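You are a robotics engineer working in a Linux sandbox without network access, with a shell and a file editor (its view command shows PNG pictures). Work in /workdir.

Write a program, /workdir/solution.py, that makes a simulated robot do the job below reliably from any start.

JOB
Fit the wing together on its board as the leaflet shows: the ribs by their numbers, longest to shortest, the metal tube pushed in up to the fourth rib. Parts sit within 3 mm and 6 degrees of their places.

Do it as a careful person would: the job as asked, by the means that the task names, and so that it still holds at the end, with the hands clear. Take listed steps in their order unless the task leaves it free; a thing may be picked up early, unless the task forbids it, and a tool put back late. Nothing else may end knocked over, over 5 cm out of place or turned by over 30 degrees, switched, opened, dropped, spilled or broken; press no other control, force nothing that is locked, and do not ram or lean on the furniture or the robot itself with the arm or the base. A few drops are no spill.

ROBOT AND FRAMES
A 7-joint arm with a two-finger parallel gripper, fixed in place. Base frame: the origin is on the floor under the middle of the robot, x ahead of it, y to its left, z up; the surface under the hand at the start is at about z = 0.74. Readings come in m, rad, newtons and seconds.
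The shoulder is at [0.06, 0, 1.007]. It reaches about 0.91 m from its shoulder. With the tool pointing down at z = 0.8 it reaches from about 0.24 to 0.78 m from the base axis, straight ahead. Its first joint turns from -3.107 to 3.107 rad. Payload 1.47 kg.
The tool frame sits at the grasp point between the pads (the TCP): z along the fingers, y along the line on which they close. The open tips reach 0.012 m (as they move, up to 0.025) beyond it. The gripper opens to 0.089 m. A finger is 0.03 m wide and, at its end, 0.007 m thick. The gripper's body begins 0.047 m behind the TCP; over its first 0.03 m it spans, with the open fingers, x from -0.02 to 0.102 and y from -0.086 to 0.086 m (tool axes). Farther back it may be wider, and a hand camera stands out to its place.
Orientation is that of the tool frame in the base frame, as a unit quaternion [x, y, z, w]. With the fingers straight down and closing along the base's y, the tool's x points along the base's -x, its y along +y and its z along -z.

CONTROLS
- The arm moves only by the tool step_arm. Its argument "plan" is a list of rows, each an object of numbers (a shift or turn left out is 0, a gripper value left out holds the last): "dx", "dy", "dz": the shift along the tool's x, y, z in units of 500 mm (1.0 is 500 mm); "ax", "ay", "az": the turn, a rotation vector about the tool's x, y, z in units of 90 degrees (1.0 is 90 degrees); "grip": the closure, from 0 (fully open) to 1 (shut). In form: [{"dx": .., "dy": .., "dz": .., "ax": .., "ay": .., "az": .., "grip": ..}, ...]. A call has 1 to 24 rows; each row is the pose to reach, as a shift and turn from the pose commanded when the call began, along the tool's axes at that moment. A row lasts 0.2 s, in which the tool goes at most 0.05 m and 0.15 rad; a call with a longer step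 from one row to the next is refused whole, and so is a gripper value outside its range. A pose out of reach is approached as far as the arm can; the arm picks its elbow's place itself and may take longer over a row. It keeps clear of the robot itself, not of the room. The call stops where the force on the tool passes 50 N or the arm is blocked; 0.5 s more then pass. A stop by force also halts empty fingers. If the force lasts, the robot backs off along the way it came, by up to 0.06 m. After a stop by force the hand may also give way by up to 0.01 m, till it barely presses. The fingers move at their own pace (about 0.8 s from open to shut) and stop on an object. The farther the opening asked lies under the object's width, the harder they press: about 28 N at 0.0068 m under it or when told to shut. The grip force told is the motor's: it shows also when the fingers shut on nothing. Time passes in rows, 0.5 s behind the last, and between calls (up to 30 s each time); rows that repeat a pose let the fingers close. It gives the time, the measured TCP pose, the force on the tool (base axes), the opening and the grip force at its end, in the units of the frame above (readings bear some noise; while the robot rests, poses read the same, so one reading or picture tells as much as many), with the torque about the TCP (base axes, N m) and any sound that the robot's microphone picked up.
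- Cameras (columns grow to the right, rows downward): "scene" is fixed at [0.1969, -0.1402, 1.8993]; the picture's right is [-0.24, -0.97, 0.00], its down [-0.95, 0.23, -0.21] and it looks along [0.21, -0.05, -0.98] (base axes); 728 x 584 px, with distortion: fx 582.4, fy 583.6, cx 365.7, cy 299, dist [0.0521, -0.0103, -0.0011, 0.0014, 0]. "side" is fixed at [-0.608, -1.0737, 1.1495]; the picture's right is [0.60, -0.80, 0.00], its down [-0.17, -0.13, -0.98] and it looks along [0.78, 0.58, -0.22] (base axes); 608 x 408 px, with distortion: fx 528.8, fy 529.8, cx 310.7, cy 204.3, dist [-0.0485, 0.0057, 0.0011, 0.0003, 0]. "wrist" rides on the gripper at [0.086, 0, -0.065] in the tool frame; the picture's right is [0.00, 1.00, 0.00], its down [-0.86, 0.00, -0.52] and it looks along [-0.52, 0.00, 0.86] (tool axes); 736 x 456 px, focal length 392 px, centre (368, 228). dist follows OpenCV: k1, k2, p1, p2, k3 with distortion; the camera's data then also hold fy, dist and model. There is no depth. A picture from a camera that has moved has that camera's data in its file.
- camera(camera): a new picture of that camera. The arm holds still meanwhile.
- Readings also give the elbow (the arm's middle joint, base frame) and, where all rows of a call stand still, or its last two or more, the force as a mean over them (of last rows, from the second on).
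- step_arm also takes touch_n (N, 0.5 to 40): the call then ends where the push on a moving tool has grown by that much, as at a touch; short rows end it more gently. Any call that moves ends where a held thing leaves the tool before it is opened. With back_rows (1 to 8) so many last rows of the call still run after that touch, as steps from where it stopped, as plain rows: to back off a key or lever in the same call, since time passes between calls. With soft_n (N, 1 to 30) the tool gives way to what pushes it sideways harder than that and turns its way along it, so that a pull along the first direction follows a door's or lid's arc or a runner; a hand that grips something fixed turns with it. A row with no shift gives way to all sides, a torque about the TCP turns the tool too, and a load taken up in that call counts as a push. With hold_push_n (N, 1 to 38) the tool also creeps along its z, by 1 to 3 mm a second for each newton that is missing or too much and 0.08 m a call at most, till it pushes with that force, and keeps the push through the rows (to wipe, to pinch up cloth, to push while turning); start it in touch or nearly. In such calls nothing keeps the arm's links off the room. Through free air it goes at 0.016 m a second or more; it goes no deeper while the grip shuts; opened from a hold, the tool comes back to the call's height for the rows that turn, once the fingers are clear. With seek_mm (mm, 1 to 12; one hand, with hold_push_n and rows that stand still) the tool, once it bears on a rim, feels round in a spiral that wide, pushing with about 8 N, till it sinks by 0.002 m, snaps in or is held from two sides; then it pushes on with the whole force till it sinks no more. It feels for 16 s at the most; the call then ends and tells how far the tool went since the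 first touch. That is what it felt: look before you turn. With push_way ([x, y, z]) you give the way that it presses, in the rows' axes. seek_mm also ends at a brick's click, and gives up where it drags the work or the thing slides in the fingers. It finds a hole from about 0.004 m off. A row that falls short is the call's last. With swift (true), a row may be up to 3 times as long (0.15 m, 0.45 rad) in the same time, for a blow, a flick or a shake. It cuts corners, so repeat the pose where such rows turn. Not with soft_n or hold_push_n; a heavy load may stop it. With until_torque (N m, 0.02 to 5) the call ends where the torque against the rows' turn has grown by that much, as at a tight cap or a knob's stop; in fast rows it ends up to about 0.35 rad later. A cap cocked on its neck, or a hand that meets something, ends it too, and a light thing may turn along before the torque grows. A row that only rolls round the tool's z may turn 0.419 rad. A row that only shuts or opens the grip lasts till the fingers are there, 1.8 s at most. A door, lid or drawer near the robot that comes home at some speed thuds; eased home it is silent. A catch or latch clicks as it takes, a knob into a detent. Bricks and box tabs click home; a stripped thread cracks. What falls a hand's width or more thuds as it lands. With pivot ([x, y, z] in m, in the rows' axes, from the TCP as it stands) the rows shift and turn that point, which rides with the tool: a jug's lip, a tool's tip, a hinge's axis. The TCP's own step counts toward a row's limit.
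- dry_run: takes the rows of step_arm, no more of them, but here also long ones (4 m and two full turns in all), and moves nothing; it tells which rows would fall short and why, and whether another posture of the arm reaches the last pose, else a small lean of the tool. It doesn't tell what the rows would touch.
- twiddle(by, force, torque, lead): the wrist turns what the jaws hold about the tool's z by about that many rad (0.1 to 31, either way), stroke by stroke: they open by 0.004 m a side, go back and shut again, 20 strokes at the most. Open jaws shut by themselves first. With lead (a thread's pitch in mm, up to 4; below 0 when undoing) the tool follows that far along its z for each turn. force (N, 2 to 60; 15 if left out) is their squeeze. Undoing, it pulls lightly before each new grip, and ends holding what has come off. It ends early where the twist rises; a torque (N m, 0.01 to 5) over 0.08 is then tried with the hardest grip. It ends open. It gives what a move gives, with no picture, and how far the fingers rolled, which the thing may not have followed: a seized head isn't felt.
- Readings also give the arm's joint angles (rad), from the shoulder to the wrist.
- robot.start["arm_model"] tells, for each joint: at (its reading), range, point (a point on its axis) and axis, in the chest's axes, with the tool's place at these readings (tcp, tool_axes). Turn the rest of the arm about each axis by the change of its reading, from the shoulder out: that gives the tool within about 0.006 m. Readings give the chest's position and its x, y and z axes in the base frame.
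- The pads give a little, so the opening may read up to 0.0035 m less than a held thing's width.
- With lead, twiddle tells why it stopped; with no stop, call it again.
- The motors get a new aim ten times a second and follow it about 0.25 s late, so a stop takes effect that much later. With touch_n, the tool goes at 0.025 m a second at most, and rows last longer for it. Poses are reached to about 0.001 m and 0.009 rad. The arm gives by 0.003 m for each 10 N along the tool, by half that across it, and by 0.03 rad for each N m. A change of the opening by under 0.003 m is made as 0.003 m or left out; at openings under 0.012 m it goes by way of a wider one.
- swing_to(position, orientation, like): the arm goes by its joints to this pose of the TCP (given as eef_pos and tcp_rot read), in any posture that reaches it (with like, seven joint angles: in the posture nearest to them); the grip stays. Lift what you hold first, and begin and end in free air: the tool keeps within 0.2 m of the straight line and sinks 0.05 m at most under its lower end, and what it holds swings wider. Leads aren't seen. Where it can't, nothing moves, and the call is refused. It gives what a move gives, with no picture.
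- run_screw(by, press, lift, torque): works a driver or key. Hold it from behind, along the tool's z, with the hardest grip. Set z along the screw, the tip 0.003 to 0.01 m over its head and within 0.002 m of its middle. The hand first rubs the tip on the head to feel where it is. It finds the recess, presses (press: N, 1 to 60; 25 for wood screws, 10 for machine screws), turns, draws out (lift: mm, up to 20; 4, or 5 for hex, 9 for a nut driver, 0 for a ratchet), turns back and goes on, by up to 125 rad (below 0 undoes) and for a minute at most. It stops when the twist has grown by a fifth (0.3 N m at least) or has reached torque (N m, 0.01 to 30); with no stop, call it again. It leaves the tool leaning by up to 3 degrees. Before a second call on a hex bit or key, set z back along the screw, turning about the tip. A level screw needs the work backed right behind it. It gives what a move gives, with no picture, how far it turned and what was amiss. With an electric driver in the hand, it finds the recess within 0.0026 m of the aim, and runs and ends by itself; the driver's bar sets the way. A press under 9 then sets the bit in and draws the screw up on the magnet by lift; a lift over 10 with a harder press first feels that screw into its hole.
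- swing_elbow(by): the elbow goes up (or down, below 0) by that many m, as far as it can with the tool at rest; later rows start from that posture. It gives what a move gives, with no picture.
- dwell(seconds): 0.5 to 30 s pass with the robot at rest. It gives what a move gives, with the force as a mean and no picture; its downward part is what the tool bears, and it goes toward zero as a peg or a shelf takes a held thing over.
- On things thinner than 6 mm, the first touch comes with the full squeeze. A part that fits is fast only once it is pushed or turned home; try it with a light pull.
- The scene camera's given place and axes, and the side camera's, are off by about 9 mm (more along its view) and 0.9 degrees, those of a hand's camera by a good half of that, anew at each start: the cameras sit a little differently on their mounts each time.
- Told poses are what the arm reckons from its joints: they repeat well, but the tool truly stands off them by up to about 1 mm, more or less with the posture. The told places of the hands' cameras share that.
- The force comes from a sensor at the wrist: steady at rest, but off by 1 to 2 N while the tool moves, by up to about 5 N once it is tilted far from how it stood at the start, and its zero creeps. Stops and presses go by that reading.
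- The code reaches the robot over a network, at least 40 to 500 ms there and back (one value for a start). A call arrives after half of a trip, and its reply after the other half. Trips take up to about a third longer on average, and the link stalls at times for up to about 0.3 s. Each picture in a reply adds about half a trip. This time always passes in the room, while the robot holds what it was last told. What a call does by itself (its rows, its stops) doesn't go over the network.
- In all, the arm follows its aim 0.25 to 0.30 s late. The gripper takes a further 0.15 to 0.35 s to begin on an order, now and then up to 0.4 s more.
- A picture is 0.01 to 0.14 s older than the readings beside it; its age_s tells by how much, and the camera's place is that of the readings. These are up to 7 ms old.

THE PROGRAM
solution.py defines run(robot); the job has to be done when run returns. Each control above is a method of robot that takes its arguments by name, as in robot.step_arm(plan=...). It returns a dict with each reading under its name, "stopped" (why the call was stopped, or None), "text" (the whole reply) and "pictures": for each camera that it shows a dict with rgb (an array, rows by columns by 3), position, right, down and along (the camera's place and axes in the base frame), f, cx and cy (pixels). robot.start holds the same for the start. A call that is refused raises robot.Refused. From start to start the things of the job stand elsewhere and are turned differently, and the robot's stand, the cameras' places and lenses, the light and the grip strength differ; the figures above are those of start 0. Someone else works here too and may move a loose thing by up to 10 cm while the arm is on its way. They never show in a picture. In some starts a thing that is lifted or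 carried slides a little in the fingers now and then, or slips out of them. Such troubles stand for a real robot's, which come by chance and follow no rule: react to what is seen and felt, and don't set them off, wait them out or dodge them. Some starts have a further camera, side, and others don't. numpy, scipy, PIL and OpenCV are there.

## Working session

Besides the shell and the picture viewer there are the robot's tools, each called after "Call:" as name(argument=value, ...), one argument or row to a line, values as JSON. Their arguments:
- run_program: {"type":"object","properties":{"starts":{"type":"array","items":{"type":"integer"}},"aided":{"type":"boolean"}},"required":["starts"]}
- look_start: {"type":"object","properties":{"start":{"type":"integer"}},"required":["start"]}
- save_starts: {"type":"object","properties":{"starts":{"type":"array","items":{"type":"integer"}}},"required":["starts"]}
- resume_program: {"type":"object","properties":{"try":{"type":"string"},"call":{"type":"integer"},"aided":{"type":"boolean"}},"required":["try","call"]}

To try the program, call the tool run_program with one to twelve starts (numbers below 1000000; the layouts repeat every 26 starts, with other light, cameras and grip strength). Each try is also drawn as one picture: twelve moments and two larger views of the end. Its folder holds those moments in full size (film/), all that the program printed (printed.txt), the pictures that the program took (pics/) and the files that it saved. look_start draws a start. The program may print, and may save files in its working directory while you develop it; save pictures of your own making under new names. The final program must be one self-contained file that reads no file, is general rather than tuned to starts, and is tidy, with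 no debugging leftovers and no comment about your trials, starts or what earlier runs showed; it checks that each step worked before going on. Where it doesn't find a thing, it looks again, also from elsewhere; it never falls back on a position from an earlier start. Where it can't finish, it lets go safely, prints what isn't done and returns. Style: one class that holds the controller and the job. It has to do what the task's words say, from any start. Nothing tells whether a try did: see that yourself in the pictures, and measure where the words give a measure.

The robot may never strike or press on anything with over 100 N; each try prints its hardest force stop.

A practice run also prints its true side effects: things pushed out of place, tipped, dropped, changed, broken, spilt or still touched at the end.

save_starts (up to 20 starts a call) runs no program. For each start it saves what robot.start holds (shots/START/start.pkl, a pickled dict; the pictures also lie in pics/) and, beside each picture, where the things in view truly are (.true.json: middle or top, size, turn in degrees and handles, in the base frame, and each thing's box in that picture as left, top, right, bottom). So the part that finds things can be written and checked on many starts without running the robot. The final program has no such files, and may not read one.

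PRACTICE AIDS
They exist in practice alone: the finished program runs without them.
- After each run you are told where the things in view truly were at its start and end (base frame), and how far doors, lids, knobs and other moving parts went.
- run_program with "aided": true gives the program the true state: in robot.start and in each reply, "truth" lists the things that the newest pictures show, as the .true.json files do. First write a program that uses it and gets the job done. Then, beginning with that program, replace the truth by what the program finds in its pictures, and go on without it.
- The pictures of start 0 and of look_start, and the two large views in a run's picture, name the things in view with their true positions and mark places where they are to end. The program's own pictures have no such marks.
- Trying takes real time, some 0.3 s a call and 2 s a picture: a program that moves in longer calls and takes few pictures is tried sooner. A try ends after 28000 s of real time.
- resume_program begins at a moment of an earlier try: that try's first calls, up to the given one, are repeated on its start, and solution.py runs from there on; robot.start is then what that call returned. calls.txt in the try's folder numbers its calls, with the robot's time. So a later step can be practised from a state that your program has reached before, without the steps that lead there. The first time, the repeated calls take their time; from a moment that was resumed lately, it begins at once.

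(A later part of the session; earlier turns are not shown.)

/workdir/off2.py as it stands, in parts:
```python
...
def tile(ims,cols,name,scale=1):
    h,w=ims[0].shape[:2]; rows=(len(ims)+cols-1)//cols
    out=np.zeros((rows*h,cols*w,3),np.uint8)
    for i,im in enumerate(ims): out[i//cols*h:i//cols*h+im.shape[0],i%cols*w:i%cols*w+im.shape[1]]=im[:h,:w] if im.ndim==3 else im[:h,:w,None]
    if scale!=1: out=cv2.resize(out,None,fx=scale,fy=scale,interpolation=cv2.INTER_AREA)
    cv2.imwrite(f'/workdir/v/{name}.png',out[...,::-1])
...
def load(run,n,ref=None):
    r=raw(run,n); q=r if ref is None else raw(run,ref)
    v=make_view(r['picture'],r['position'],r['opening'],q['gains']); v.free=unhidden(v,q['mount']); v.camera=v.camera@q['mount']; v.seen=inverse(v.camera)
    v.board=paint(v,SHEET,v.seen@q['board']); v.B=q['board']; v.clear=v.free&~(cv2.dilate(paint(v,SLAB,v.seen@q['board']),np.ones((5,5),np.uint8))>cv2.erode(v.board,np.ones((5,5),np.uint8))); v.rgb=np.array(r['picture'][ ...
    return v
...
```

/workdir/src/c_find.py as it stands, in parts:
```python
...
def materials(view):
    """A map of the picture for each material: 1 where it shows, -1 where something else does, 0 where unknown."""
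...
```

Call:
run_program(
  starts=[50,52,53,54,55,56,60,61,63,64,65,66],
)

```text
start 50: the program ran to its end; ended at 1152 s after 816 calls; force stops 0; side effects: none; picture: runs/031_start50/film.png
truly, at the start (base frame, m): main spar middle [0.388, -0.294, 0.758], turned 16.0 degrees; rear spar middle [0.427, -0.335, 0.758], turned 9.0 degrees; leading edge middle [0.436, -0.397, 0.759], turned 9.0 degrees; trailing edge middle [0.442, -0.437, 0.756], turned 9.0 degrees; carbon spar middle [0.431, -0.366, 0.756], turned 9.0 degrees; joiner tube middle [0.449, -0.477, 0.756], turned 9.0 degrees; plywood rib middle [0.435, 0.424, 0.757], turned -76.0 degrees; plywood rib middle [0.454, 0.349, 0.757], turned -76.0 degrees; plywood rib middle [0.422, 0.475, 0.756], turned -76.0 degrees; plywood rib middle [0.467, 0.298, 0.756], turned -76.0 degrees; plywood rib middle [0.441, 0.399, 0.756], turned -76.0 degrees; plywood rib middle [0.428, 0.45, 0.755], turned -76.0 degrees; plywood rib middle [0.46, 0.324, 0.755], turned -76.0 degrees; plywood rib middle [0.447, 0.374, 0.754], turned -76.0 degrees; wing tip block middle [0.285, 0.369, 0.748], turned -140.0 degrees; building board middle [0.425, 0.0, 0.753], turned -90.0 degrees
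truly, at the end (base frame, m): main spar middle [0.465, 0.003, 0.767], turned -90.0 degrees; rear spar middle [0.397, 0.003, 0.766], turned -87.0 degrees; leading edge middle [0.508, 0.005, 0.767], turned -92.0 degrees; trailing edge middle [0.354, 0.005, 0.764], turned -84.0 degrees; carbon spar middle [0.485, 0.004, 0.777], turned -90.0 degrees; joiner tube middle [0.438, 0.113, 0.772], turned -90.0 degrees; plywood rib middle [0.43, 0.158, 0.773], turned -90.0 degrees; plywood rib middle [0.431, 0.114, 0.773], turned -90.0 degrees; plywood rib middle [0.433, 0.07, 0.772], turned -90.0 degrees; plywood rib middle [0.434, 0.026, 0.772], turned -90.0 degrees; plywood rib middle [0.435, -0.018, 0.772], turned -90.0 degrees; plywood rib middle [0.437, -0.062, 0.771], turned -90.0 degrees; plywood rib middle [0.438, -0.106, 0.771], turned -90.0 degrees; plywood rib middle [0.439, -0.15, 0.77], turned -90.0 degrees; wing tip block middle [0.439, -0.167, 0.768], turned -90.0 degrees; building board middle [0.425, 0.0, 0.753], turned -90.0 degrees
drops {'rib 8': [0.55], 'rib 3': [0.81], 'rib 2': [0.67]}
clings 74 2 433
clings 136 2 442
clings 118 3 397
clings 88 28 399
rack [92698, 69567, 80420]
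rack [95242, 83180, 71832]
rib 2: dropped on purpose
stray 0.79
rack [100545, 86279, 84384]
rib 2: the fingers did not get round it
rack [99956, 86768, 84359]
rib 2: the fingers did not get round it
rack [97376, 84938, 81960]
rib 2: it had fallen over and is laid down again
rib 2: it had fallen over and is laid down again
rack [79268, 68022, 67810]
rib 3: dropped on purpose
rack [78475, 68537, 66065]
rack [94771, 70965, 72808]
rack [88699, 70195, 76985]
rack [90693, 78451, 73862]
rib 7: it slipped out of the fingers
rack [96916, 73252, 72651]
rib 8: dropped on purpose
stray -0.28
stray -0.26
stray -0.27
clings 83 0 424
The wing is assembled.

start 52: the program ran to its end; ended at 1291 s after 919 calls; force stops 0; side effects: none; picture: runs/031_start52/film.png
truly, at the start (base frame, m): main spar middle [0.426, -0.401, 0.759], turned 3.0 degrees; rear spar middle [0.482, -0.715, 0.746], turned -17.0 degrees; leading edge middle [0.43, -0.496, 0.759], turned 3.0 degrees; trailing edge middle [0.432, -0.536, 0.756], turned 3.0 degrees; carbon spar middle [0.428, -0.464, 0.756], turned 3.0 degrees; joiner tube middle [0.435, -0.577, 0.756], turned 3.0 degrees; plywood rib middle [0.458, 0.239, 0.757], turned -96.0 degrees; plywood rib middle [0.45, 0.162, 0.757], turned -96.0 degrees; plywood rib middle [0.463, 0.291, 0.756], turned -96.0 degrees; plywood rib middle [0.444, 0.11, 0.756], turned -96.0 degrees; plywood rib middle [0.455, 0.213, 0.756], turned -96.0 degrees; plywood rib middle [0.461, 0.265, 0.755], turned -96.0 degrees; plywood rib middle [0.447, 0.136, 0.755], turned -96.0 degrees; plywood rib middle [0.453, 0.187, 0.754], turned -96.0 degrees; wing tip block middle [0.308, 0.217, 0.748], turned 139.0 degrees; strip rest middle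 [0.43, -0.488, 0.748], turned -87.0 degrees
truly, at the end (base frame, m): main spar middle [0.465, -0.146, 0.767], turned -90.0 degrees; rear spar middle [0.398, -0.146, 0.766], turned -87.0 degrees; leading edge middle [0.508, -0.145, 0.767], turned -92.0 degrees; trailing edge middle [0.355, -0.145, 0.764], turned -84.0 degrees; carbon spar middle [0.485, -0.145, 0.777], turned 90.0 degrees; joiner tube middle [0.578, -0.15, 0.744], turned 90.0 degrees; plywood rib middle [0.43, 0.009, 0.773], turned -90.0 degrees; plywood rib middle [0.431, -0.035, 0.773], turned -90.0 degrees; plywood rib middle [0.432, -0.079, 0.772], turned -90.0 degrees; plywood rib middle [0.434, -0.123, 0.772], turned -90.0 degrees; plywood rib middle [0.435, -0.167, 0.772], turned -90.0 degrees; plywood rib middle [0.436, -0.211, 0.771], turned -90.0 degrees; plywood rib middle [0.438, -0.255, 0.771], turned -90.0 degrees; plywood rib middle [0.439, -0.299, 0.77], turned -90.0 degrees; wing tip block middle [0.439, -0.317, 0.768], turned -90.0 degrees; leaflet middle [0.78, -0.21, 0.873], turned -96.0 degrees
drops {'tube': [0.16, 0.06], 'tip block': [0.84]}
clings 64 4 419
clings 0 0 469
clings 127 0 435
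clings 65 18 435
rack [85148, 63869, 73961]
rack [85414, 70036, 64659]
rack [74087, 61888, 64469]
rack [77307, 66649, 64404]
rack [86566, 64908, 66038]
rack [83246, 65569, 72144]
rack [84882, 71854, 66851]
rack [87713, 65643, 67267]
carbon spar: it is no longer where it was seen
clings 106 0 462
tip block: dropped on purpose
tip block: it had fallen over and is laid down again
tube: dropped on purpose
tube: the board is not where it was
tube: the fingers did not get round it
tube: the fingers did not get round it
tube: the fingers did not get round it
tube: the fingers did not get round it
tube: the fingers did not get round it
tube: the fingers did not get round it
tube: the fingers did not get round it
tube: the fingers did not get round it
tube: the fingers did not get round it
tube: the fingers did not get round it
tube: the fingers did not get round it
tube: the fingers did not get round it
Stopped: the tube could not be fitted.
Not done: tube

start 53: the program ran to its end; ended at 1211 s after 888 calls; force stops 0; side effects: none; picture: runs/031_start53/film.png
truly, at the start (base frame, m): main spar middle [0.515, -0.296, 0.759], turned 1.0 degrees; rear spar middle [0.526, -0.335, 0.758], turned -5.0 degrees; leading edge middle [0.519, -0.397, 0.759], turned -5.0 degrees; trailing edge middle [0.516, -0.437, 0.756], turned -5.0 degrees; carbon spar middle [0.522, -0.365, 0.756], turned -5.0 degrees; joiner tube middle [0.512, -0.478, 0.756], turned -5.0 degrees; plywood rib middle [0.505, 0.432, 0.757], turned -97.0 degrees; plywood rib middle [0.496, 0.355, 0.757], turned -97.0 degrees; plywood rib middle [0.511, 0.484, 0.756], turned -97.0 degrees; plywood rib middle [0.489, 0.303, 0.756], turned -97.0 degrees; plywood rib middle [0.502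, 0.407, 0.756], turned -97.0 degrees; plywood rib middle [0.508, 0.458, 0.755], turned -97.0 degrees; plywood rib middle [0.492, 0.329, 0.755], turned -97.0 degrees; plywood rib middle [0.499, 0.381, 0.754], turned -97.0 degrees; wing tip block middle [0.336, 0.447, 0.748], turned -15.0 degrees; rib rack middle [0.5, 0.394, 0.745], turned -97.0 degrees
truly, at the end (base frame, m): main spar middle [0.465, 0.003, 0.767], turned -90.0 degrees; rear spar middle [0.397, 0.003, 0.766], turned -87.0 degrees; leading edge middle [0.508, 0.005, 0.767], turned -92.0 degrees; trailing edge middle [0.354, 0.004, 0.764], turned -85.0 degrees; carbon spar middle [0.484, 0.004, 0.777], turned -90.0 degrees; joiner tube middle [0.574, -0.001, 0.744], turned -90.0 degrees; plywood rib middle [0.429, 0.159, 0.773], turned -90.0 degrees; plywood rib middle [0.431, 0.115, 0.773], turned -90.0 degrees; plywood rib middle [0.432, 0.071, 0.772], turned -90.0 degrees; plywood rib middle [0.433, 0.027, 0.772], turned -90.0 degrees; plywood rib middle [0.434, -0.017, 0.772], turned -90.0 degrees; plywood rib middle [0.436, -0.061, 0.771], turned -90.0 degrees; plywood rib middle [0.437, -0.105, 0.771], turned -90.0 degrees; plywood rib middle [0.438, -0.15, 0.77], turned -90.0 degrees; wing tip block middle [0.439, -0.167, 0.768], turned -90.0 degrees; building board middle [0.425, 0.0, 0.753], turned -90.0 degrees
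drops {'tube': [0.89, 0.28], 'tip block': [0.47]}
clings 64 2 451
clings 103 4 460
clings 123 3 420
clings 65 24 425
rack [85171, 64013, 71761]
rack [85826, 73346, 64322]
rack [75799, 63281, 65452]
rack [76270, 65844, 63431]
rack [86699, 65678, 65356]
rack [84016, 65785, 71810]
rack [85607, 72872, 67350]
rack [88888, 66469, 67747]
clings 90 4 443
tip block: dropped on purpose
tip block: it had fallen over and is laid down again
tube: dropped on purpose
tube: the board is not where it was
tube: the fingers did not get round it
tube: the fingers did not get round it
tube: the fingers did not get round it
tube: the fingers did not get round it
tube: the fingers did not get round it
tube: the fingers did not get round it
tube: the fingers did not get round it
tube: the fingers did not get round it
tube: the fingers did not get round it
tube: the fingers did not get round it
tube: the fingers did not get round it
tube: the fingers did not get round it
Stopped: the tube could not be fitted.
Not done: tube

start 54: the program ran to its end; ended at 1919 s after 1192 calls; force stops 0; side effects: none; picture: runs/031_start54/film.png
truly, at the start (base frame, m): main spar middle [0.63, 0.248, 0.759], turned 46.0 degrees; rear spar middle [0.653, 0.225, 0.758], turned 46.0 degrees; leading edge middle [0.701, 0.009, 0.747], turned -136.0 degrees; trailing edge middle [0.726, 0.153, 0.756], turned 46.0 degrees; carbon spar middle [0.675, 0.203, 0.756], turned 46.0 degrees; joiner tube middle [0.756, 0.125, 0.756], turned 46.0 degrees; plywood rib middle [0.058, 0.679, 0.757], turned -27.0 degrees; plywood rib middle [0.127, 0.643, 0.757], turned -27.0 degrees; plywood rib middle [0.011, 0.702, 0.756], turned -27.0 degrees; plywood rib middle [0.174, 0.62, 0.756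], turned -27.0 degrees; plywood rib middle [0.081, 0.667, 0.756], turned -27.0 degrees; plywood rib middle [0.034, 0.69, 0.755], turned -27.0 degrees; plywood rib middle [0.15, 0.632, 0.755], turned -27.0 degrees; plywood rib middle [0.104, 0.655, 0.754], turned -27.0 degrees; wing tip block middle [0.039, 0.52, 0.748], turned -117.0 degrees; building board middle [0.371, 0.371, 0.753], turned -45.0 degrees
truly, at the end (base frame, m): main spar middle [0.397, 0.402, 0.767], turned -45.0 degrees; rear spar middle [0.349, 0.354, 0.766], turned -42.0 degrees; leading edge middle [0.426, 0.434, 0.767], turned -47.0 degrees; trailing edge middle [0.317, 0.325, 0.764], turned -39.0 degrees; carbon spar middle [0.675, 0.203, 0.756], turned 46.0 degrees; joiner tube middle [0.756, 0.125, 0.756], turned 46.0 degrees; plywood rib middle [0.262, 0.486, 0.773], turned -45.0 degrees; plywood rib middle [0.294, 0.456, 0.773], turned -45.0 degrees; plywood rib middle [0.327, 0.426, 0.772], turned -45.0 degrees; plywood rib middle [0.359, 0.396, 0.772], turned -45.0 degrees; plywood rib middle [0.482, 0.275, 0.775], turned 47.0 degrees; plywood rib middle [0.423, 0.336, 0.771], turned -45.0 degrees; plywood rib middle [0.455, 0.306, 0.771], turned -45.0 degrees; plywood rib middle [0.453, 0.248, 0.786], turned -45.0 degrees; wing tip block middle [0.039, 0.52, 0.748], turned -117.0 degrees; building board middle [0.371, 0.371, 0.753], turned -45.0 degrees
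drops {'rib 7': [0.89], 'rib 3': [0.67], 'rib 2': [0.87]}
clings 105 0 455
clings 117 5 442
clings 25 0 413
clings 52 26 413
rack [89578, 67254, 77311]
rack [90600, 77935, 67932]
rib 2: dropped on purpose
rack [78177, 66404, 67665]
rib 3: dropped on purpose
rack [78988, 67958, 66141]
rack [91474, 68784, 69009]
rack [87282, 68989, 75194]
rack [88768, 76214, 69883]
rib 7: dropped on purpose
rib 7: it had fallen over and is laid down again
rib 7: the fingers did not get round it
rib 7: the fingers did not get round it
rib 7: the fingers did not get round it
rib 7: the fingers did not get round it
rib 7: the fingers did not get round it
rib 7: it had fallen over and is laid down again
rib 7: it had fallen over and is laid down again
rack [92749, 69922, 69660]
rib 8: it does not sit in its place
stray -0.28
stray -0.28
stray -0.27
rib 8: it had fallen over and is laid down again
rib 8: it had fallen over and is laid down again
rib 8: it had fallen over and is laid down again
rib 8: it had fallen over and is laid down again
rib 8: it had fallen over and is laid down again
rib 8: it had fallen over and is laid down again
rib 8: it had fallen over and is laid down again
rib 8: it had fallen over and is laid down again
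rib 8: it had fallen over and is laid down again
rib 8: it had fallen over and is laid down again
dev limit

start 55: the program ran to its end; ended at 1441 s after 911 calls; force stops 0; side effects: none; picture: runs/031_start55/film.png
truly, at the start (base frame, m): main spar middle [0.596, 0.234, 0.759], turned 50.0 degrees; rear spar middle [0.774, -0.032, 0.746], turned -148.0 degrees; leading edge middle [0.669, 0.172, 0.759], turned 50.0 degrees; trailing edge middle [0.7, 0.147, 0.756], turned 50.0 degrees; carbon spar middle [0.644, 0.193, 0.756], turned 50.0 degrees; joiner tube middle [0.731, 0.121, 0.756], turned 50.0 degrees; plywood rib middle [0.152, 0.721, 0.757], turned -68.0 degrees; plywood rib middle [0.181, 0.649, 0.757], turned -68.0 degrees; plywood rib middle [0.133, 0.77, 0.756], turned -68.0 degrees; plywood rib middle [0.2, 0.601, 0.756], turned -68.0 degrees; plywood rib middle [0.162, 0.697, 0.756], turned -68.0 degrees; plywood rib middle [0.143, 0.745, 0.755], turned -68.0 degrees; plywood rib middle [0.191, 0.625, 0.755], turned -68.0 degrees; plywood rib middle [0.171, 0.673, 0.754], turned -68.0 degrees; wing tip block middle [0.09, 0.497, 0.748], turned 163.0 degrees; building board middle [0.371, 0.371, 0.753], turned -45.0 degrees
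truly, at the end (base frame, m): main spar middle [0.397, 0.402, 0.767], turned -45.0 degrees; rear spar middle [0.349, 0.354, 0.766], turned -42.0 degrees; leading edge middle [0.426, 0.433, 0.767], turned -47.0 degrees; trailing edge middle [0.318, 0.325, 0.764], turned -39.0 degrees; carbon spar middle [0.411, 0.417, 0.777], turned -45.0 degrees; joiner tube middle [0.478, 0.48, 0.744], turned -45.0 degrees; plywood rib middle [0.263, 0.487, 0.773], turned -45.0 degrees; plywood rib middle [0.295, 0.457, 0.773], turned -45.0 degrees; plywood rib middle [0.327, 0.427, 0.772], turned -45.0 degrees; plywood rib middle [0.359, 0.396, 0.772], turned -45.0 degrees; plywood rib middle [0.39, 0.366, 0.772], turned -45.0 degrees; plywood rib middle [0.422, 0.336, 0.771], turned -45.0 degrees; plywood rib middle [0.455, 0.306, 0.771], turned -45.0 degrees; plywood rib middle [0.486, 0.276, 0.77], turned -45.0 degrees; wing tip block middle [0.499, 0.263, 0.768], turned -46.0 degrees; leaflet middle [0.554, 0.677, 0.873], turned -54.0 degrees
drops {'tube': [0.56, 0.52], 'tip block': [0.34]}
clings 51 1 393
clings 0 0 431
clings 121 7 391
clings 70 40 382
rack [100603, 74911, 85711]
rack [102229, 89900, 76677]
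rack [85315, 75259, 73710]
rack [83709, 72863, 70108]
rack [102835, 79065, 76819]
rack [98440, 86621, 87356]
rack [95910, 84795, 76674]
rack [101417, 80015, 75426]
clings 87 5 411
tip block: dropped on purpose
tip block: it had fallen over and is laid down again
tube: dropped on purpose
tube: it had fallen over and is laid down again
tube: it is no longer where it was seen
tube: the board is not where it was
tube: the fingers did not get round it
tube: the fingers did not get round it
tube: the fingers did not get round it
tube: the fingers did not get round it
tube: the fingers did not get round it
tube: it had fallen over and is laid down again
tube: the fingers did not get round it
tube: the fingers did not get round it
tube: the fingers did not get round it
tube: the fingers did not get round it
Stopped: the tube could not be fitted.
Not done: tube

start 56: the program ran to its end; ended at 1543 s after 1101 calls; force stops 0; side effects: none; picture: runs/031_start56/film.png
truly, at the start (base frame, m): main spar middle [0.661, 0.213, 0.759], turned 48.0 degrees; rear spar middle [0.685, 0.192, 0.758], turned 48.0 degrees; leading edge middle [0.731, 0.149, 0.759], turned 48.0 degrees; trailing edge middle [0.761, 0.123, 0.756], turned 48.0 degrees; carbon spar middle [0.707, 0.17, 0.756], turned 48.0 degrees; joiner tube middle [0.792, 0.096, 0.756], turned 48.0 degrees; plywood rib middle [0.17, 0.645, 0.757], turned -28.0 degrees; plywood rib middle [0.239, 0.608, 0.757], turned -28.0 degrees; plywood rib middle [0.124, 0.67, 0.756], turned -28.0 degrees; plywood rib middle [0.285, 0.584, 0.756], turned -28.0 degrees; plywood rib middle [0.193, 0.633, 0.756], turned -28.0 degrees; plywood rib middle [0.147, 0.658, 0.755], turned -28.0 degrees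; plywood rib middle [0.262, 0.596, 0.755], turned -28.0 degrees; plywood rib middle [0.216, 0.621, 0.754], turned -28.0 degrees; wing tip block middle [0.02, 0.763, 0.748], turned 153.0 degrees; building board middle [0.407, 0.336, 0.753], turned -45.0 degrees
truly, at the end (base frame, m): main spar middle [0.432, 0.367, 0.767], turned -45.0 degrees; rear spar middle [0.385, 0.319, 0.766], turned -42.0 degrees; leading edge middle [0.461, 0.398, 0.767], turned -47.0 degrees; trailing edge middle [0.353, 0.29, 0.764], turned -39.0 degrees; carbon spar middle [0.445, 0.382, 0.777], turned -45.0 degrees; joiner tube middle [0.508, 0.455, 0.744], turned 135.0 degrees; plywood rib middle [0.298, 0.452, 0.773], turned -45.0 degrees; plywood rib middle [0.33, 0.422, 0.773], turned -45.0 degrees; plywood rib middle [0.362, 0.391, 0.772], turned -45.0 degrees; plywood rib middle [0.394, 0.361, 0.772], turned -45.0 degrees; plywood rib middle [0.426, 0.331, 0.772], turned -45.0 degrees; plywood rib middle [0.458, 0.301, 0.771], turned -45.0 degrees; plywood rib middle [0.49, 0.271, 0.771], turned -45.0 degrees; plywood rib middle [0.522, 0.24, 0.77], turned -45.0 degrees; wing tip block middle [0.535, 0.228, 0.768], turned -45.0 degrees; leaflet middle [0.557, 0.657, 0.873], turned -52.0 degrees
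drops {'tube': [0.52, 0.26], 'tip block': [0.37]}
clings 87 1 403
clings 117 2 401
clings 88 0 367
clings 23 0 373
rack [96733, 72625, 84990]
rack [97255, 84286, 73215]
rack [80831, 68687, 69133]
rack [83225, 71305, 70410]
rack [99328, 74470, 75868]
rack [93394, 75392, 81427]
rack [94331, 81371, 75405]
rack [100617, 75554, 76427]
clings 62 10 390
tip block: dropped on purpose
tip block: it had fallen over and is laid down again
tube: dropped on purpose
tube: the board is not where it was
tube: the fingers did not get round it
tube: the fingers did not get round it
tube: the board is not where it was
tube: the fingers did not get round it
tube: the fingers did not get round it
tube: the board is not where it was
tube: the fingers did not get round it
tube: the fingers did not get round it
tube: the fingers did not get round it
tube: it slipped out of the fingers
tube: it is nowhere to be seen
tube: the board is not where it was
Stopped: the tube could not be fitted.
Not done: tube

start 60: the program ran to its end; ended at 1242 s after 833 calls; force stops 0; side effects: none; picture: runs/031_start60/film.png
truly, at the start (base frame, m): main spar middle [0.604, 0.241, 0.755], turned -132.0 degrees; rear spar middle [0.725, -0.025, 0.746], turned 50.0 degrees; leading edge middle [0.658, 0.128, 0.759], turned 44.0 degrees; trailing edge middle [0.686, 0.1, 0.756], turned 44.0 degrees; carbon spar middle [0.636, 0.151, 0.756], turned 44.0 degrees; joiner tube middle [0.715, 0.071, 0.756], turned 44.0 degrees; plywood rib middle [0.108, 0.712, 0.757], turned -70.0 degrees; plywood rib middle [0.135, 0.639, 0.757], turned -70.0 degrees; plywood rib middle [0.09, 0.761, 0.756], turned -70.0 degrees; plywood rib middle [0.153, 0.59, 0.756], turned -70.0 degrees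; plywood rib middle [0.117, 0.688, 0.756], turned -70.0 degrees; plywood rib middle [0.099, 0.737, 0.755], turned -70.0 degrees; plywood rib middle [0.144, 0.615, 0.755], turned -70.0 degrees; plywood rib middle [0.126, 0.663, 0.754], turned -70.0 degrees; wing tip block middle [0.014, 0.537, 0.748], turned -169.0 degrees; building board middle [0.336, 0.336, 0.753], turned -45.0 degrees
truly, at the end (base frame, m): main spar middle [0.361, 0.367, 0.767], turned -45.0 degrees; rear spar middle [0.313, 0.32, 0.766], turned -42.0 degrees; leading edge middle [0.391, 0.398, 0.767], turned -47.0 degrees; trailing edge middle [0.282, 0.289, 0.764], turned -39.0 degrees; carbon spar middle [0.375, 0.381, 0.777], turned -45.0 degrees; joiner tube middle [0.442, 0.444, 0.744], turned 136.0 degrees; plywood rib middle [0.226, 0.452, 0.773], turned -45.0 degrees; plywood rib middle [0.258, 0.421, 0.773], turned -45.0 degrees; plywood rib middle [0.291, 0.391, 0.772], turned -45.0 degrees; plywood rib middle [0.323, 0.361, 0.772], turned -45.0 degrees; plywood rib middle [0.355, 0.331, 0.772], turned -45.0 degrees; plywood rib middle [0.387, 0.301, 0.771], turned -45.0 degrees; plywood rib middle [0.419, 0.271, 0.771], turned -45.0 degrees; plywood rib middle [0.451, 0.241, 0.77], turned -45.0 degrees; wing tip block middle [0.464, 0.229, 0.768], turned -45.0 degrees; leaflet middle [0.568, 0.582, 0.873], turned -53.0 degrees
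drops {'tube': [0.28, 0.46], 'tip block': [0.37]}
clings 74 1 419
clings 0 0 441
clings 89 2 408
clings 59 29 430
rack [87343, 65281, 70464]
rack [88205, 76838, 66147]
rack [83701, 75877, 73932]
rack [73318, 63887, 61457]
rack [88702, 68371, 66177]
rack [93385, 75879, 83462]
rack [83523, 73473, 65969]
rack [90132, 70147, 67148]
clings 81 3 430
tip block: dropped on purpose
tube: dropped on purpose
tube: the fingers did not get round it
tube: it lay against something and is drawn away
tube: the fingers did not get round it
tube: it lay against something and is drawn away
tube: the fingers did not get round it
tube: the fingers did not get round it
tube: the fingers did not get round it
tube: the fingers did not get round it
tube: the fingers did not get round it
tube: it had fallen over and is laid down again
tube: the fingers did not get round it
tube: the fingers did not get round it
tube: the fingers did not get round it
Stopped: the tube could not be fitted.
Not done: tube

start 61: the program ran to its end; ended at 957 s after 686 calls; force stops 0; side effects: none; picture: runs/031_start61/film.png
truly, at the start (base frame, m): main spar middle [0.545, 0.237, 0.759], turned 46.0 degrees; rear spar middle [0.568, 0.214, 0.758], turned 46.0 degrees; leading edge middle [0.612, 0.17, 0.759], turned 46.0 degrees; trailing edge middle [0.641, 0.142, 0.756], turned 46.0 degrees; carbon spar middle [0.589, 0.192, 0.756], turned 46.0 degrees; joiner tube middle [0.67, 0.114, 0.756], turned 46.0 degrees; plywood rib middle [0.06, 0.722, 0.757], turned -55.0 degrees; plywood rib middle [0.105, 0.658, 0.757], turned -55.0 degrees; plywood rib middle [0.03, 0.765, 0.756], turned -55.0 degrees; plywood rib middle [0.135, 0.616, 0.756], turned -55.0 degrees; plywood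 rib middle [0.075, 0.701, 0.756], turned -55.0 degrees; plywood rib middle [0.045, 0.743, 0.755], turned -55.0 degrees; plywood rib middle [0.12, 0.637, 0.755], turned -55.0 degrees; plywood rib middle [0.09, 0.68, 0.754], turned -55.0 degrees; wing tip block middle [0.038, 0.538, 0.748], turned -123.0 degrees; building board middle [0.336, 0.407, 0.753], turned -45.0 degrees
truly, at the end (base frame, m): main spar middle [0.362, 0.437, 0.767], turned -45.0 degrees; rear spar middle [0.314, 0.39, 0.766], turned -42.0 degrees; leading edge middle [0.391, 0.469, 0.767], turned -47.0 degrees; trailing edge middle [0.283, 0.36, 0.764], turned -39.0 degrees; carbon spar middle [0.375, 0.452, 0.777], turned -45.0 degrees; joiner tube middle [0.265, 0.496, 0.772], turned -45.0 degrees; plywood rib middle [0.227, 0.522, 0.773], turned -45.0 degrees; plywood rib middle [0.259, 0.492, 0.773], turned -45.0 degrees; plywood rib middle [0.291, 0.462, 0.772], turned -45.0 degrees; plywood rib middle [0.324, 0.432, 0.772], turned -45.0 degrees; plywood rib middle [0.356, 0.402, 0.772], turned -45.0 degrees; plywood rib middle [0.388, 0.372, 0.771], turned -45.0 degrees; plywood rib middle [0.42, 0.341, 0.771], turned -45.0 degrees; plywood rib middle [0.452, 0.311, 0.77], turned -45.0 degrees; wing tip block middle [0.464, 0.299, 0.768], turned -44.0 degrees; building board middle [0.336, 0.407, 0.753], turned -45.0 degrees
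drops {'rib 7': [0.19], 'rib 4': [0.56], 'rib 2': [0.62]}
clings 119 6 484
clings 121 3 479
clings 137 26 443
clings 108 38 453
rack [80583, 60154, 66294]
rack [82268, 67015, 62275]
rib 2: dropped on purpose
rib 2: the fingers did not get round it
rib 2: it slipped out of the fingers
rack [71183, 60850, 62914]
rack [76059, 65676, 63530]
rib 4: dropped on purpose
rack [81487, 60416, 63560]
rack [81423, 60711, 72867]
rack [81078, 67193, 63843]
rib 7: dropped on purpose
stray 1.59
rack [83711, 63086, 62930]
clings 102 0 463
tip block: the fingers did not get round it
The wing is assembled.

start 63: the program ran to its end; ended at 1344 s after 884 calls; force stops 0; side effects: none; picture: runs/031_start63/film.png
truly, at the start (base frame, m): main spar middle [0.421, -0.297, 0.759], turned -1.0 degrees; rear spar middle [0.421, -0.329, 0.758], turned -1.0 degrees; leading edge middle [0.419, -0.392, 0.759], turned -1.0 degrees; trailing edge middle [0.418, -0.432, 0.756], turned -1.0 degrees; carbon spar middle [0.419, -0.36, 0.756], turned -1.0 degrees; joiner tube middle [0.418, -0.473, 0.756], turned -1.0 degrees; plywood rib middle [0.487, 0.345, 0.757], turned -97.0 degrees; plywood rib middle [0.477, 0.267, 0.757], turned -97.0 degrees; plywood rib middle [0.494, 0.396, 0.756], turned -97.0 degrees; plywood rib middle [0.471, 0.216, 0.756], turned -97.0 degrees; plywood rib middle [0.484, 0.319, 0.756], turned -97.0 degrees; plywood rib middle [0.491, 0.371, 0.755], turned -97.0 degrees; plywood rib middle [0.474, 0.242, 0.755], turned -97.0 degrees; plywood rib middle [0.481, 0.293, 0.754], turned -97.0 degrees; wing tip block middle [0.343, 0.327, 0.748], turned -8.0 degrees; building board middle [0.425, -0.05, 0.753], turned -90.0 degrees
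truly, at the end (base frame, m): main spar middle [0.465, -0.047, 0.767], turned -90.0 degrees; rear spar middle [0.397, -0.046, 0.766], turned -87.0 degrees; leading edge middle [0.508, -0.045, 0.767], turned -92.0 degrees; trailing edge middle [0.355, -0.045, 0.764], turned -84.0 degrees; carbon spar middle [0.419, -0.36, 0.756], turned -1.0 degrees; joiner tube middle [0.418, -0.473, 0.756], turned -1.0 degrees; plywood rib middle [0.43, 0.109, 0.773], turned -90.0 degrees; plywood rib middle [0.431, 0.064, 0.773], turned -90.0 degrees; plywood rib middle [0.432, 0.021, 0.772], turned -90.0 degrees; plywood rib middle [0.456, 0.116, 0.786], turned -94.0 degrees; plywood rib middle [0.484, 0.319, 0.756], turned -97.0 degrees; plywood rib middle [0.491, 0.371, 0.755], turned -97.0 degrees; plywood rib middle [0.474, 0.242, 0.755], turned -97.0 degrees; plywood rib middle [0.481, 0.293, 0.754], turned -97.0 degrees; wing tip block middle [0.343, 0.327, 0.748], turned -8.0 degrees; building board middle [0.425, -0.05, 0.753], turned -90.0 degrees
drops {'rib 7': [0.08], 'rib 6': [0.65], 'rib 4': [0.61]}
clings 124 1 345
clings 115 6 446
clings 121 0 408
clings 91 22 398
rack [93254, 70177, 81012]
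rib 1: it slipped out of the fingers
rack [110885, 84340, 97007]
rib 1: it had fallen over and is laid down again
rack [95018, 83037, 71401]
rack [78841, 66044, 67576]
rack [81585, 69845, 69032]
rib 4: dropped on purpose
stray -0.02
stray -0.02
stray -0.02
stray -0.01
stray -0.01
rib 4: it is nowhere to be seen
stray -0.03
stray -0.02
rib 4: the fingers did not get round it
rib 4: it is no longer where it was seen
rib 4: it is no longer where it was seen
rib 4: it is no longer where it was seen
rib 4: it is no longer where it was seen
rib 4: it is no longer where it was seen
rib 4: it is no longer where it was seen
rib 4: it is no longer where it was seen
rib 4: it is no longer where it was seen
rib 4: it is no longer where it was seen
rib 4: it is no longer where it was seen
rib 4: it is no longer where it was seen
Stopped: the rib 4 could not be fitted.
Not done: rib 4, rib 5, rib 6, rib 7, rib 8, carbon spar, tip block, tube

start 64: the program ran to its end; ended at 1489 s after 1024 calls; force stops 0; side effects: none; picture: runs/031_start64/film.png
truly, at the start (base frame, m): main spar middle [0.484, -0.355, 0.759], turned -1.0 degrees; rear spar middle [0.484, -0.387, 0.758], turned -1.0 degrees; leading edge middle [0.429, -0.636, 0.747], turned -22.0 degrees; trailing edge middle [0.482, -0.49, 0.756], turned -1.0 degrees; carbon spar middle [0.483, -0.418, 0.756], turned -1.0 degrees; joiner tube middle [0.481, -0.531, 0.756], turned -1.0 degrees; plywood rib middle [0.488, 0.317, 0.757], turned -60.0 degrees; plywood rib middle [0.527, 0.249, 0.757], turned -60.0 degrees; plywood rib middle [0.462, 0.362, 0.756], turned -60.0 degrees; plywood rib middle [0.552, 0.204, 0.756], turned -60.0 degrees; plywood rib middle [0.501, 0.294, 0.756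], turned -60.0 degrees; plywood rib middle [0.475, 0.34, 0.755], turned -60.0 degrees; plywood rib middle [0.539, 0.227, 0.755], turned -60.0 degrees; plywood rib middle [0.514, 0.272, 0.754], turned -60.0 degrees; wing tip block middle [0.347, 0.197, 0.748], turned -144.0 degrees; building board middle [0.425, -0.1, 0.753], turned -90.0 degrees
truly, at the end (base frame, m): main spar middle [0.465, -0.096, 0.767], turned -90.0 degrees; rear spar middle [0.397, -0.096, 0.766], turned -87.0 degrees; leading edge middle [0.508, -0.095, 0.767], turned -92.0 degrees; trailing edge middle [0.354, -0.095, 0.764], turned -84.0 degrees; carbon spar middle [0.484, -0.095, 0.777], turned -90.0 degrees; joiner tube middle [0.464, -0.176, 0.785], turned -50.0 degrees; plywood rib middle [0.429, 0.059, 0.773], turned -90.0 degrees; plywood rib middle [0.43, 0.015, 0.773], turned -90.0 degrees; plywood rib middle [0.432, -0.029, 0.772], turned -90.0 degrees; plywood rib middle [0.433, -0.073, 0.772], turned -90.0 degrees; plywood rib middle [0.434, -0.117, 0.772], turned -90.0 degrees; plywood rib middle [0.436, -0.161, 0.771], turned -90.0 degrees; plywood rib middle [0.437, -0.205, 0.771], turned -90.0 degrees; plywood rib middle [0.438, -0.249, 0.77], turned -90.0 degrees; wing tip block middle [0.439, -0.267, 0.768], turned -90.0 degrees; building board middle [0.425, -0.1, 0.753], turned -90.0 degrees
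drops {'tube': [0.55, 0.61], 'tip block': [0.95]}
main spar: the fingers did not get round it
clings 138 4 387
clings 140 3 433
clings 0 0 405
clings 52 22 398
rack [94060, 70736, 81389]
rack [94642, 81807, 72025]
rack [79562, 66654, 69266]
rack [79461, 67831, 67995]
rack [95114, 71031, 74078]
rack [90762, 72071, 79848]
rack [90799, 78167, 74435]
rack [96831, 72584, 75509]
clings 86 0 417
tip block: dropped on purpose
tip block: it had fallen over and is laid down again
tube: dropped on purpose
tube: the fingers did not get round it
tube: the fingers did not get round it
tube: the fingers did not get round it
tube: the fingers did not get round it
tube: the fingers did not get round it
tube: the fingers did not get round it
tube: the fingers did not get round it
tube: the fingers did not get round it
tube: the fingers did not get round it
tube: the fingers did not get round it
tube: the fingers did not get round it
tube: the fingers did not get round it
tube: the fingers did not get round it
Stopped: the tube could not be fitted.
Not done: tube

start 65: the program ran to its end; ended at 1453 s after 908 calls; force stops 0; side effects: none; picture: runs/031_start65/film.png
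truly, at the start (base frame, m): main spar middle [0.727, 0.171, 0.759], turned 34.0 degrees; rear spar middle [0.744, 0.144, 0.758], turned 34.0 degrees; leading edge middle [0.778, 0.091, 0.759], turned 34.0 degrees; trailing edge middle [0.8, 0.057, 0.756], turned 34.0 degrees; carbon spar middle [0.761, 0.117, 0.756], turned 34.0 degrees; joiner tube middle [0.823, 0.024, 0.756], turned 34.0 degrees; plywood rib middle [0.253, 0.657, 0.757], turned -37.0 degrees; plywood rib middle [0.316, 0.611, 0.757], turned -37.0 degrees; plywood rib middle [0.211, 0.688, 0.756], turned -37.0 degrees; plywood rib middle [0.357, 0.58, 0.756], turned -37.0 degrees; plywood rib middle [0.274, 0.642, 0.756], turned -37.0 degrees; plywood rib middle [0.232, 0.673, 0.755], turned -37.0 degrees; plywood rib middle [0.336, 0.595, 0.755], turned -37.0 degrees; plywood rib middle [0.295, 0.626, 0.754], turned -37.0 degrees; wing tip block middle [0.159, 0.555, 0.748], turned 37.0 degrees; building board middle [0.442, 0.301, 0.753], turned -45.0 degrees
truly, at the end (base frame, m): main spar middle [0.467, 0.332, 0.767], turned -45.0 degrees; rear spar middle [0.419, 0.284, 0.766], turned -42.0 degrees; leading edge middle [0.497, 0.363, 0.767], turned -47.0 degrees; trailing edge middle [0.389, 0.254, 0.764], turned -39.0 degrees; carbon spar middle [0.482, 0.346, 0.777], turned -45.0 degrees; joiner tube middle [0.548, 0.41, 0.744], turned -45.0 degrees; plywood rib middle [0.333, 0.416, 0.773], turned -45.0 degrees; plywood rib middle [0.365, 0.386, 0.773], turned -45.0 degrees; plywood rib middle [0.397, 0.356, 0.772], turned -45.0 degrees; plywood rib middle [0.429, 0.326, 0.772], turned -45.0 degrees; plywood rib middle [0.461, 0.296, 0.772], turned -45.0 degrees; plywood rib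 middle [0.493, 0.266, 0.771], turned -45.0 degrees; plywood rib middle [0.525, 0.236, 0.771], turned -45.0 degrees; plywood rib middle [0.557, 0.206, 0.77], turned -45.0 degrees; wing tip block middle [0.569, 0.193, 0.768], turned -45.0 degrees; leaflet middle [0.648, 0.515, 0.873], turned -47.0 degrees
drops {'tube': [0.61, 0.42], 'tip block': [0.57]}
clings 163 4 468
clings 166 3 465
clings 131 2 421
clings 97 24 370
rack [86714, 64872, 72186]
rack [92746, 81496, 70885]
rack [81004, 66393, 70071]
rack [77129, 65972, 66077]
rack [91290, 68750, 69725]
rack [88405, 67895, 75096]
rack [87303, 75536, 71837]
rack [94455, 72309, 72254]
clings 147 7 451
tip block: dropped on purpose
tip block: it had fallen over and is laid down again
tube: dropped on purpose
tube: the fingers did not get round it
tube: it had fallen over and is laid down again
tube: the fingers did not get round it
tube: the fingers did not get round it
tube: the fingers did not get round it
tube: the fingers did not get round it
tube: the fingers did not get round it
tube: the fingers did not get round it
tube: it had fallen over and is laid down again
tube: the fingers did not get round it
tube: the fingers did not get round it
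tube: the fingers did not get round it
tube: the fingers did not get round it
Stopped: the tube could not be fitted.
Not done: tube

start 66: the program ran to its end; ended at 1508 s after 951 calls; force stops 0; side effects: none; picture: runs/031_start66/film.png
truly, at the start (base frame, m): main spar middle [0.517, -0.195, 0.759], turned 1.0 degrees; rear spar middle [0.517, -0.227, 0.758], turned 1.0 degrees; leading edge middle [0.518, -0.29, 0.759], turned 1.0 degrees; trailing edge middle [0.519, -0.33, 0.756], turned 1.0 degrees; carbon spar middle [0.517, -0.258, 0.756], turned 1.0 degrees; joiner tube middle [0.519, -0.371, 0.756], turned 1.0 degrees; plywood rib middle [0.572, 0.457, 0.757], turned -97.0 degrees; plywood rib middle [0.562, 0.38, 0.757], turned -97.0 degrees; plywood rib middle [0.578, 0.509, 0.756], turned -97.0 degrees; plywood rib middle [0.556, 0.328, 0.756], turned -97.0 degrees; plywood rib middle [0.568, 0.432, 0.756], turned -97.0 degrees; plywood rib middle [0.575, 0.483, 0.755], turned -97.0 degrees; plywood rib middle [0.559, 0.354, 0.755], turned -97.0 degrees; plywood rib middle [0.565, 0.406, 0.754], turned -97.0 degrees; wing tip block middle [0.314, 0.374, 0.748], turned 168.0 degrees; building board middle [0.425, 0.05, 0.753], turned -90.0 degrees
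truly, at the end (base frame, m): main spar middle [0.465, 0.054, 0.767], turned -90.0 degrees; rear spar middle [0.398, 0.053, 0.766], turned -87.0 degrees; leading edge middle [0.508, 0.055, 0.767], turned -92.0 degrees; trailing edge middle [0.355, 0.055, 0.764], turned -84.0 degrees; carbon spar middle [0.485, 0.055, 0.777], turned -90.0 degrees; joiner tube middle [0.577, 0.052, 0.744], turned -90.0 degrees; plywood rib middle [0.43, 0.209, 0.773], turned -90.0 degrees; plywood rib middle [0.431, 0.165, 0.773], turned -90.0 degrees; plywood rib middle [0.432, 0.121, 0.772], turned -90.0 degrees; plywood rib middle [0.434, 0.077, 0.772], turned -90.0 degrees; plywood rib middle [0.435, 0.033, 0.772], turned -90.0 degrees; plywood rib middle [0.436, -0.012, 0.771], turned -90.0 degrees; plywood rib middle [0.438, -0.056, 0.771], turned -90.0 degrees; plywood rib middle [0.439, -0.099, 0.77], turned -90.0 degrees; wing tip block middle [0.439, -0.117, 0.768], turned -90.0 degrees; leaflet middle [0.772, 0.113, 0.873], turned -94.0 degrees
drops {'tube': [0.76, 0.67], 'tip block': [0.85]}
clings 110 0 387
clings 147 6 466
clings 131 5 420
clings 58 26 412
rack [92071, 69168, 80266]
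rack [92915, 80779, 69982]
rack [80820, 69360, 70044]
rack [79578, 68201, 66935]
rack [94234, 71061, 71467]
rack [91086, 70843, 79276]
rack [90582, 78206, 72722]
rack [95481, 72152, 72197]
clings 97 3 442
tip block: dropped on purpose
tip block: it had fallen over and is laid down again
tip block: it slipped out of the fingers
tube: dropped on purpose
tube: it had fallen over and is laid down again
tube: the fingers did not get round it
tube: the fingers did not get round it
tube: the fingers did not get round it
tube: the board is not where it was
tube: the fingers did not get round it
tube: the fingers did not get round it
tube: the fingers did not get round it
tube: the fingers did not get round it
tube: the board is not where it was
tube: the fingers did not get round it
tube: the fingers did not get round it
tube: the fingers did not get round it
Stopped: the tube could not be fitted.
Not done: tube
```

```bash
cd /workdir && sed -i "/print('rack'/d; /print('clings'/d; /print('stray'/d" src/c_find.py; for s in 52 64; do echo "== $s"; t=$(grep 'DROPPED tube' runs/031_start$s/log.txt | head -1 | sed 's/\[\([0-9]*\)\].*/\1/'); python lg.py 031_start$s $t 3000 2>/dev/null | grep -v "guesses \[\]" | grep -v '=====' | cut -c1-130 | head -24; done
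```

```text
== 52
[809] DROPPED tube 0.06 p90
[809] TROUBLE tube dropped on purpose p90
[818] guesses [(1.85, ([443., -541.]))] p91
[831] identified tube 0 [440.9 -541.6 751.1] ypr[179.9 -1.5 -0. ] 0.76 p93
[831] grip 0.0 [0. 0. 23.8] ypr[0. 0. 180.] [441.5 -541.6 774.9] ypr[179.9 -1.5 180. ] 8.0 p93
[840] hover [-0. -0.1 0. 0. 0. -20.3] 67 p94
[852] board [0. 0. 0. 0. 0. 0.] 1 p95
[852] TROUBLE tube the board is not where it was p95
[862] swing refused it found no way there; nothing moved p95
[881] calibrated [-0. 0. -0. -0. -0. -0. -0.29 0.51 -0.49 -1.09] 538 p99
[889] guesses [(1.69, ([579., -150.]))] p100
[900] identified tube 0 [577.5 -151.2 735.9] ypr[-90.1 -0.1 0. ] 0.8 p102
[900] grip 0.0 [-28. 0. 23.8] ypr[0. 0. 180.] [577.5 -123.2 759.7] ypr[-90.1 0. -180. ] 8.0 p102
[908] hover [-0. -1.2 0. 0. 0. 3.1] 49 p103
[911] TROUBLE tube the fingers did not get round it p103
[921] guesses [(1.78, ([578., -150.]))] p104
[932] identified tube 0 [577.4 -151.7 735.6] ypr[-90.1 -0. -0. ] 0.8 p106
[932] grip 0.0 [0. 0. 23.8] ypr[0. 0. 180.] [577.4 -151.7 759.4] ypr[-90.1 0. -180. ] 8.0 p106
[940] hover [-0. -0.7 0. 0. 0. -2.9] 62 p107
[943] TROUBLE tube the fingers did not get round it p107
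[953] guesses [(1.77, ([579., -150.]))] p108
[964] identified tube 0 [577.6 -151.5 735.6] ypr[-90.1 -0.1 -0. ] 0.8 p110
[964] grip 2.24 [-24. 0. 23.8] ypr[0. 0. 180.] [577.6 -175.5 759.3] ypr[89.9 0. 180. ] 8.0 p110
[972] hover [0. 0.7 -0. -0. -0. -4.5] 59 p111
== 64
[978] DROPPED tube 0.61 p108
[978] TROUBLE tube dropped on purpose p108
[987] guesses [(1.59, ([460., -173.]))] p109
[1000] identified tube 0 [486.6 -202.5 763.6] ypr[131.1 -0.4 0. ] 0.4 p111
[1020] guesses [(1.65, ([458., -174.]))] p114
[1034] identified tube 0 [486.7 -201.5 776.2] ypr[131.3 4.2 -0. ] 0.4 p116
[1066] guesses [(1.6, ([521., -62.]))] p120
[1080] identified tube 0 [520.5 -59.3 754.9] ypr[87.8 -0. 0. ] 0.51 p122
[1080] grip 10.99 [-0. -0. 23.8] ypr[180. 0. 180.] [518.1 -59.2 778.9] ypr[87.8 0. 174.3] 8.0 p122
[1090] hover [0. 0.3 0. -0. -0. 2.9] 52 p123
[1092] TROUBLE tube the fingers did not get round it p123
[1102] guesses [(1.73, ([473., -198.]))] p124
[1114] identified tube 0 [520.6 -59.7 754.9] ypr[87.7 0. 0. ] 0.5 p126
[1114] grip 13.73 [-24. 0. 23.8] ypr[0. 0. 180.] [517.2 -83.6 778.9] ypr[87.7 0. 174.3] 8.0 p126
[1123] hover [-0. -0.5 0. 0. 0. 2.8] 48 p127
[1126] TROUBLE tube the fingers did not get round it p127
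[1136] guesses [(1.76, ([455., -178.]))] p128
[1148] identified tube 0 [520.6 -59.6 755. ] ypr[87.7 -0. 0. ] 0.52 p130
[1148] grip 13.85 [-24. 0. 23.8] ypr[0. 0. 180.] [519.2 -35.5 778.9] ypr[-92.3 0. -174.3] 8.0 p130
[1156] hover [0. 0.1 -0. -0. -0. 3.4] 39 p131
[1158] TROUBLE tube the fingers did not get round it p131
[1167] guesses [(1.74, ([455., -179.]))] p132
[1180] identified tube 0 [520.7 -59.1 754.5] ypr[87.8 0.1 0. ] 0.52 p134
[1180] grip 14.11 [-48. 0. 23.8] ypr[0. 0. 180.] [520.2 -11.1 778.5] ypr[-92.2 -0. -174.3] 8.0 p134
```

```bash
cd /workdir && grep -H identified.tube runs/031_start*/log.txt | awk '{print $1,$5,$6,$7,$8,$9,$10,$11,$12,$13}' | sed 's/runs.031_start//; s/.log.txt//' | awk -F: '{c[$1]++; if (c[$1]<=2) print}'; cat > t49.py <<'E'
from off2 import *
ims=[]
for run,n in [('031_start64',110),('031_start64',111),('031_start64',122)]:
    v=load(run,n); L=materials(v)['tube']; im=v.rgb.copy(); im[L>0]=(255,0,255); ims+=[v.rgb,im]
tile(ims,2,'a')
E
python t49.py
```

```text
52:[831] [ 440.9 -541.6 751.1] ypr[179.9 -1.5 -0. ] 0.76
52:[900] [ 577.5 -151.2 735.9] ypr[-90.1 -0.1 0. ] 0.8
53:[755] [ 501.9 -342.3 753.5] ypr[-22.6 -1.9 0. ] 0.79
53:[818] [574. -2.5 733.6] ypr[90.1 -0.2 0. ] 0.73 
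55:[879] [370.9 770.6 742.4] ypr[126.2 0.1 -0. ] 0.21 
55:[894] [508.9 310.9 777.4] ypr[ 8.4 1.4 -0. ] 0.48
56:[796] [725. 145.8 750.4] ypr[-134.2 2.5 0. ] 0.79 
56:[865] [517.3 441.3 737.4] ypr[133.9 -3.8 0. ] 0.78 
60:[774] [549.4 188.1 737.7] ypr[39.6 -2. 0. ] 0.69 
60:[809] [548.8 188.2 737.2] ypr[-140.5 1.9 -0. ] 0.68 
64:[1000] [ 486.6 -202.5 763.6] ypr[131.1 -0.4 0. ] 0.4
64:[1034] [ 486.7 -201.5 776.2] ypr[131.3 4.2 -0. ] 0.4
65:[924] [706.8 187.9 741. ] ypr[23.4 -4.5 0. ] 0.45
65:[962] [650.8 163.5 740.7] ypr[-156.8 -0.5 0. ] 0.57 
66:[930] [477.8 12.4 780.7] ypr[-50.5 2.8 -0. ] 0.55 
66:[983] [576.8 48.5 737.5] ypr[-91.4 3.3 -0. ] 0.83 
```

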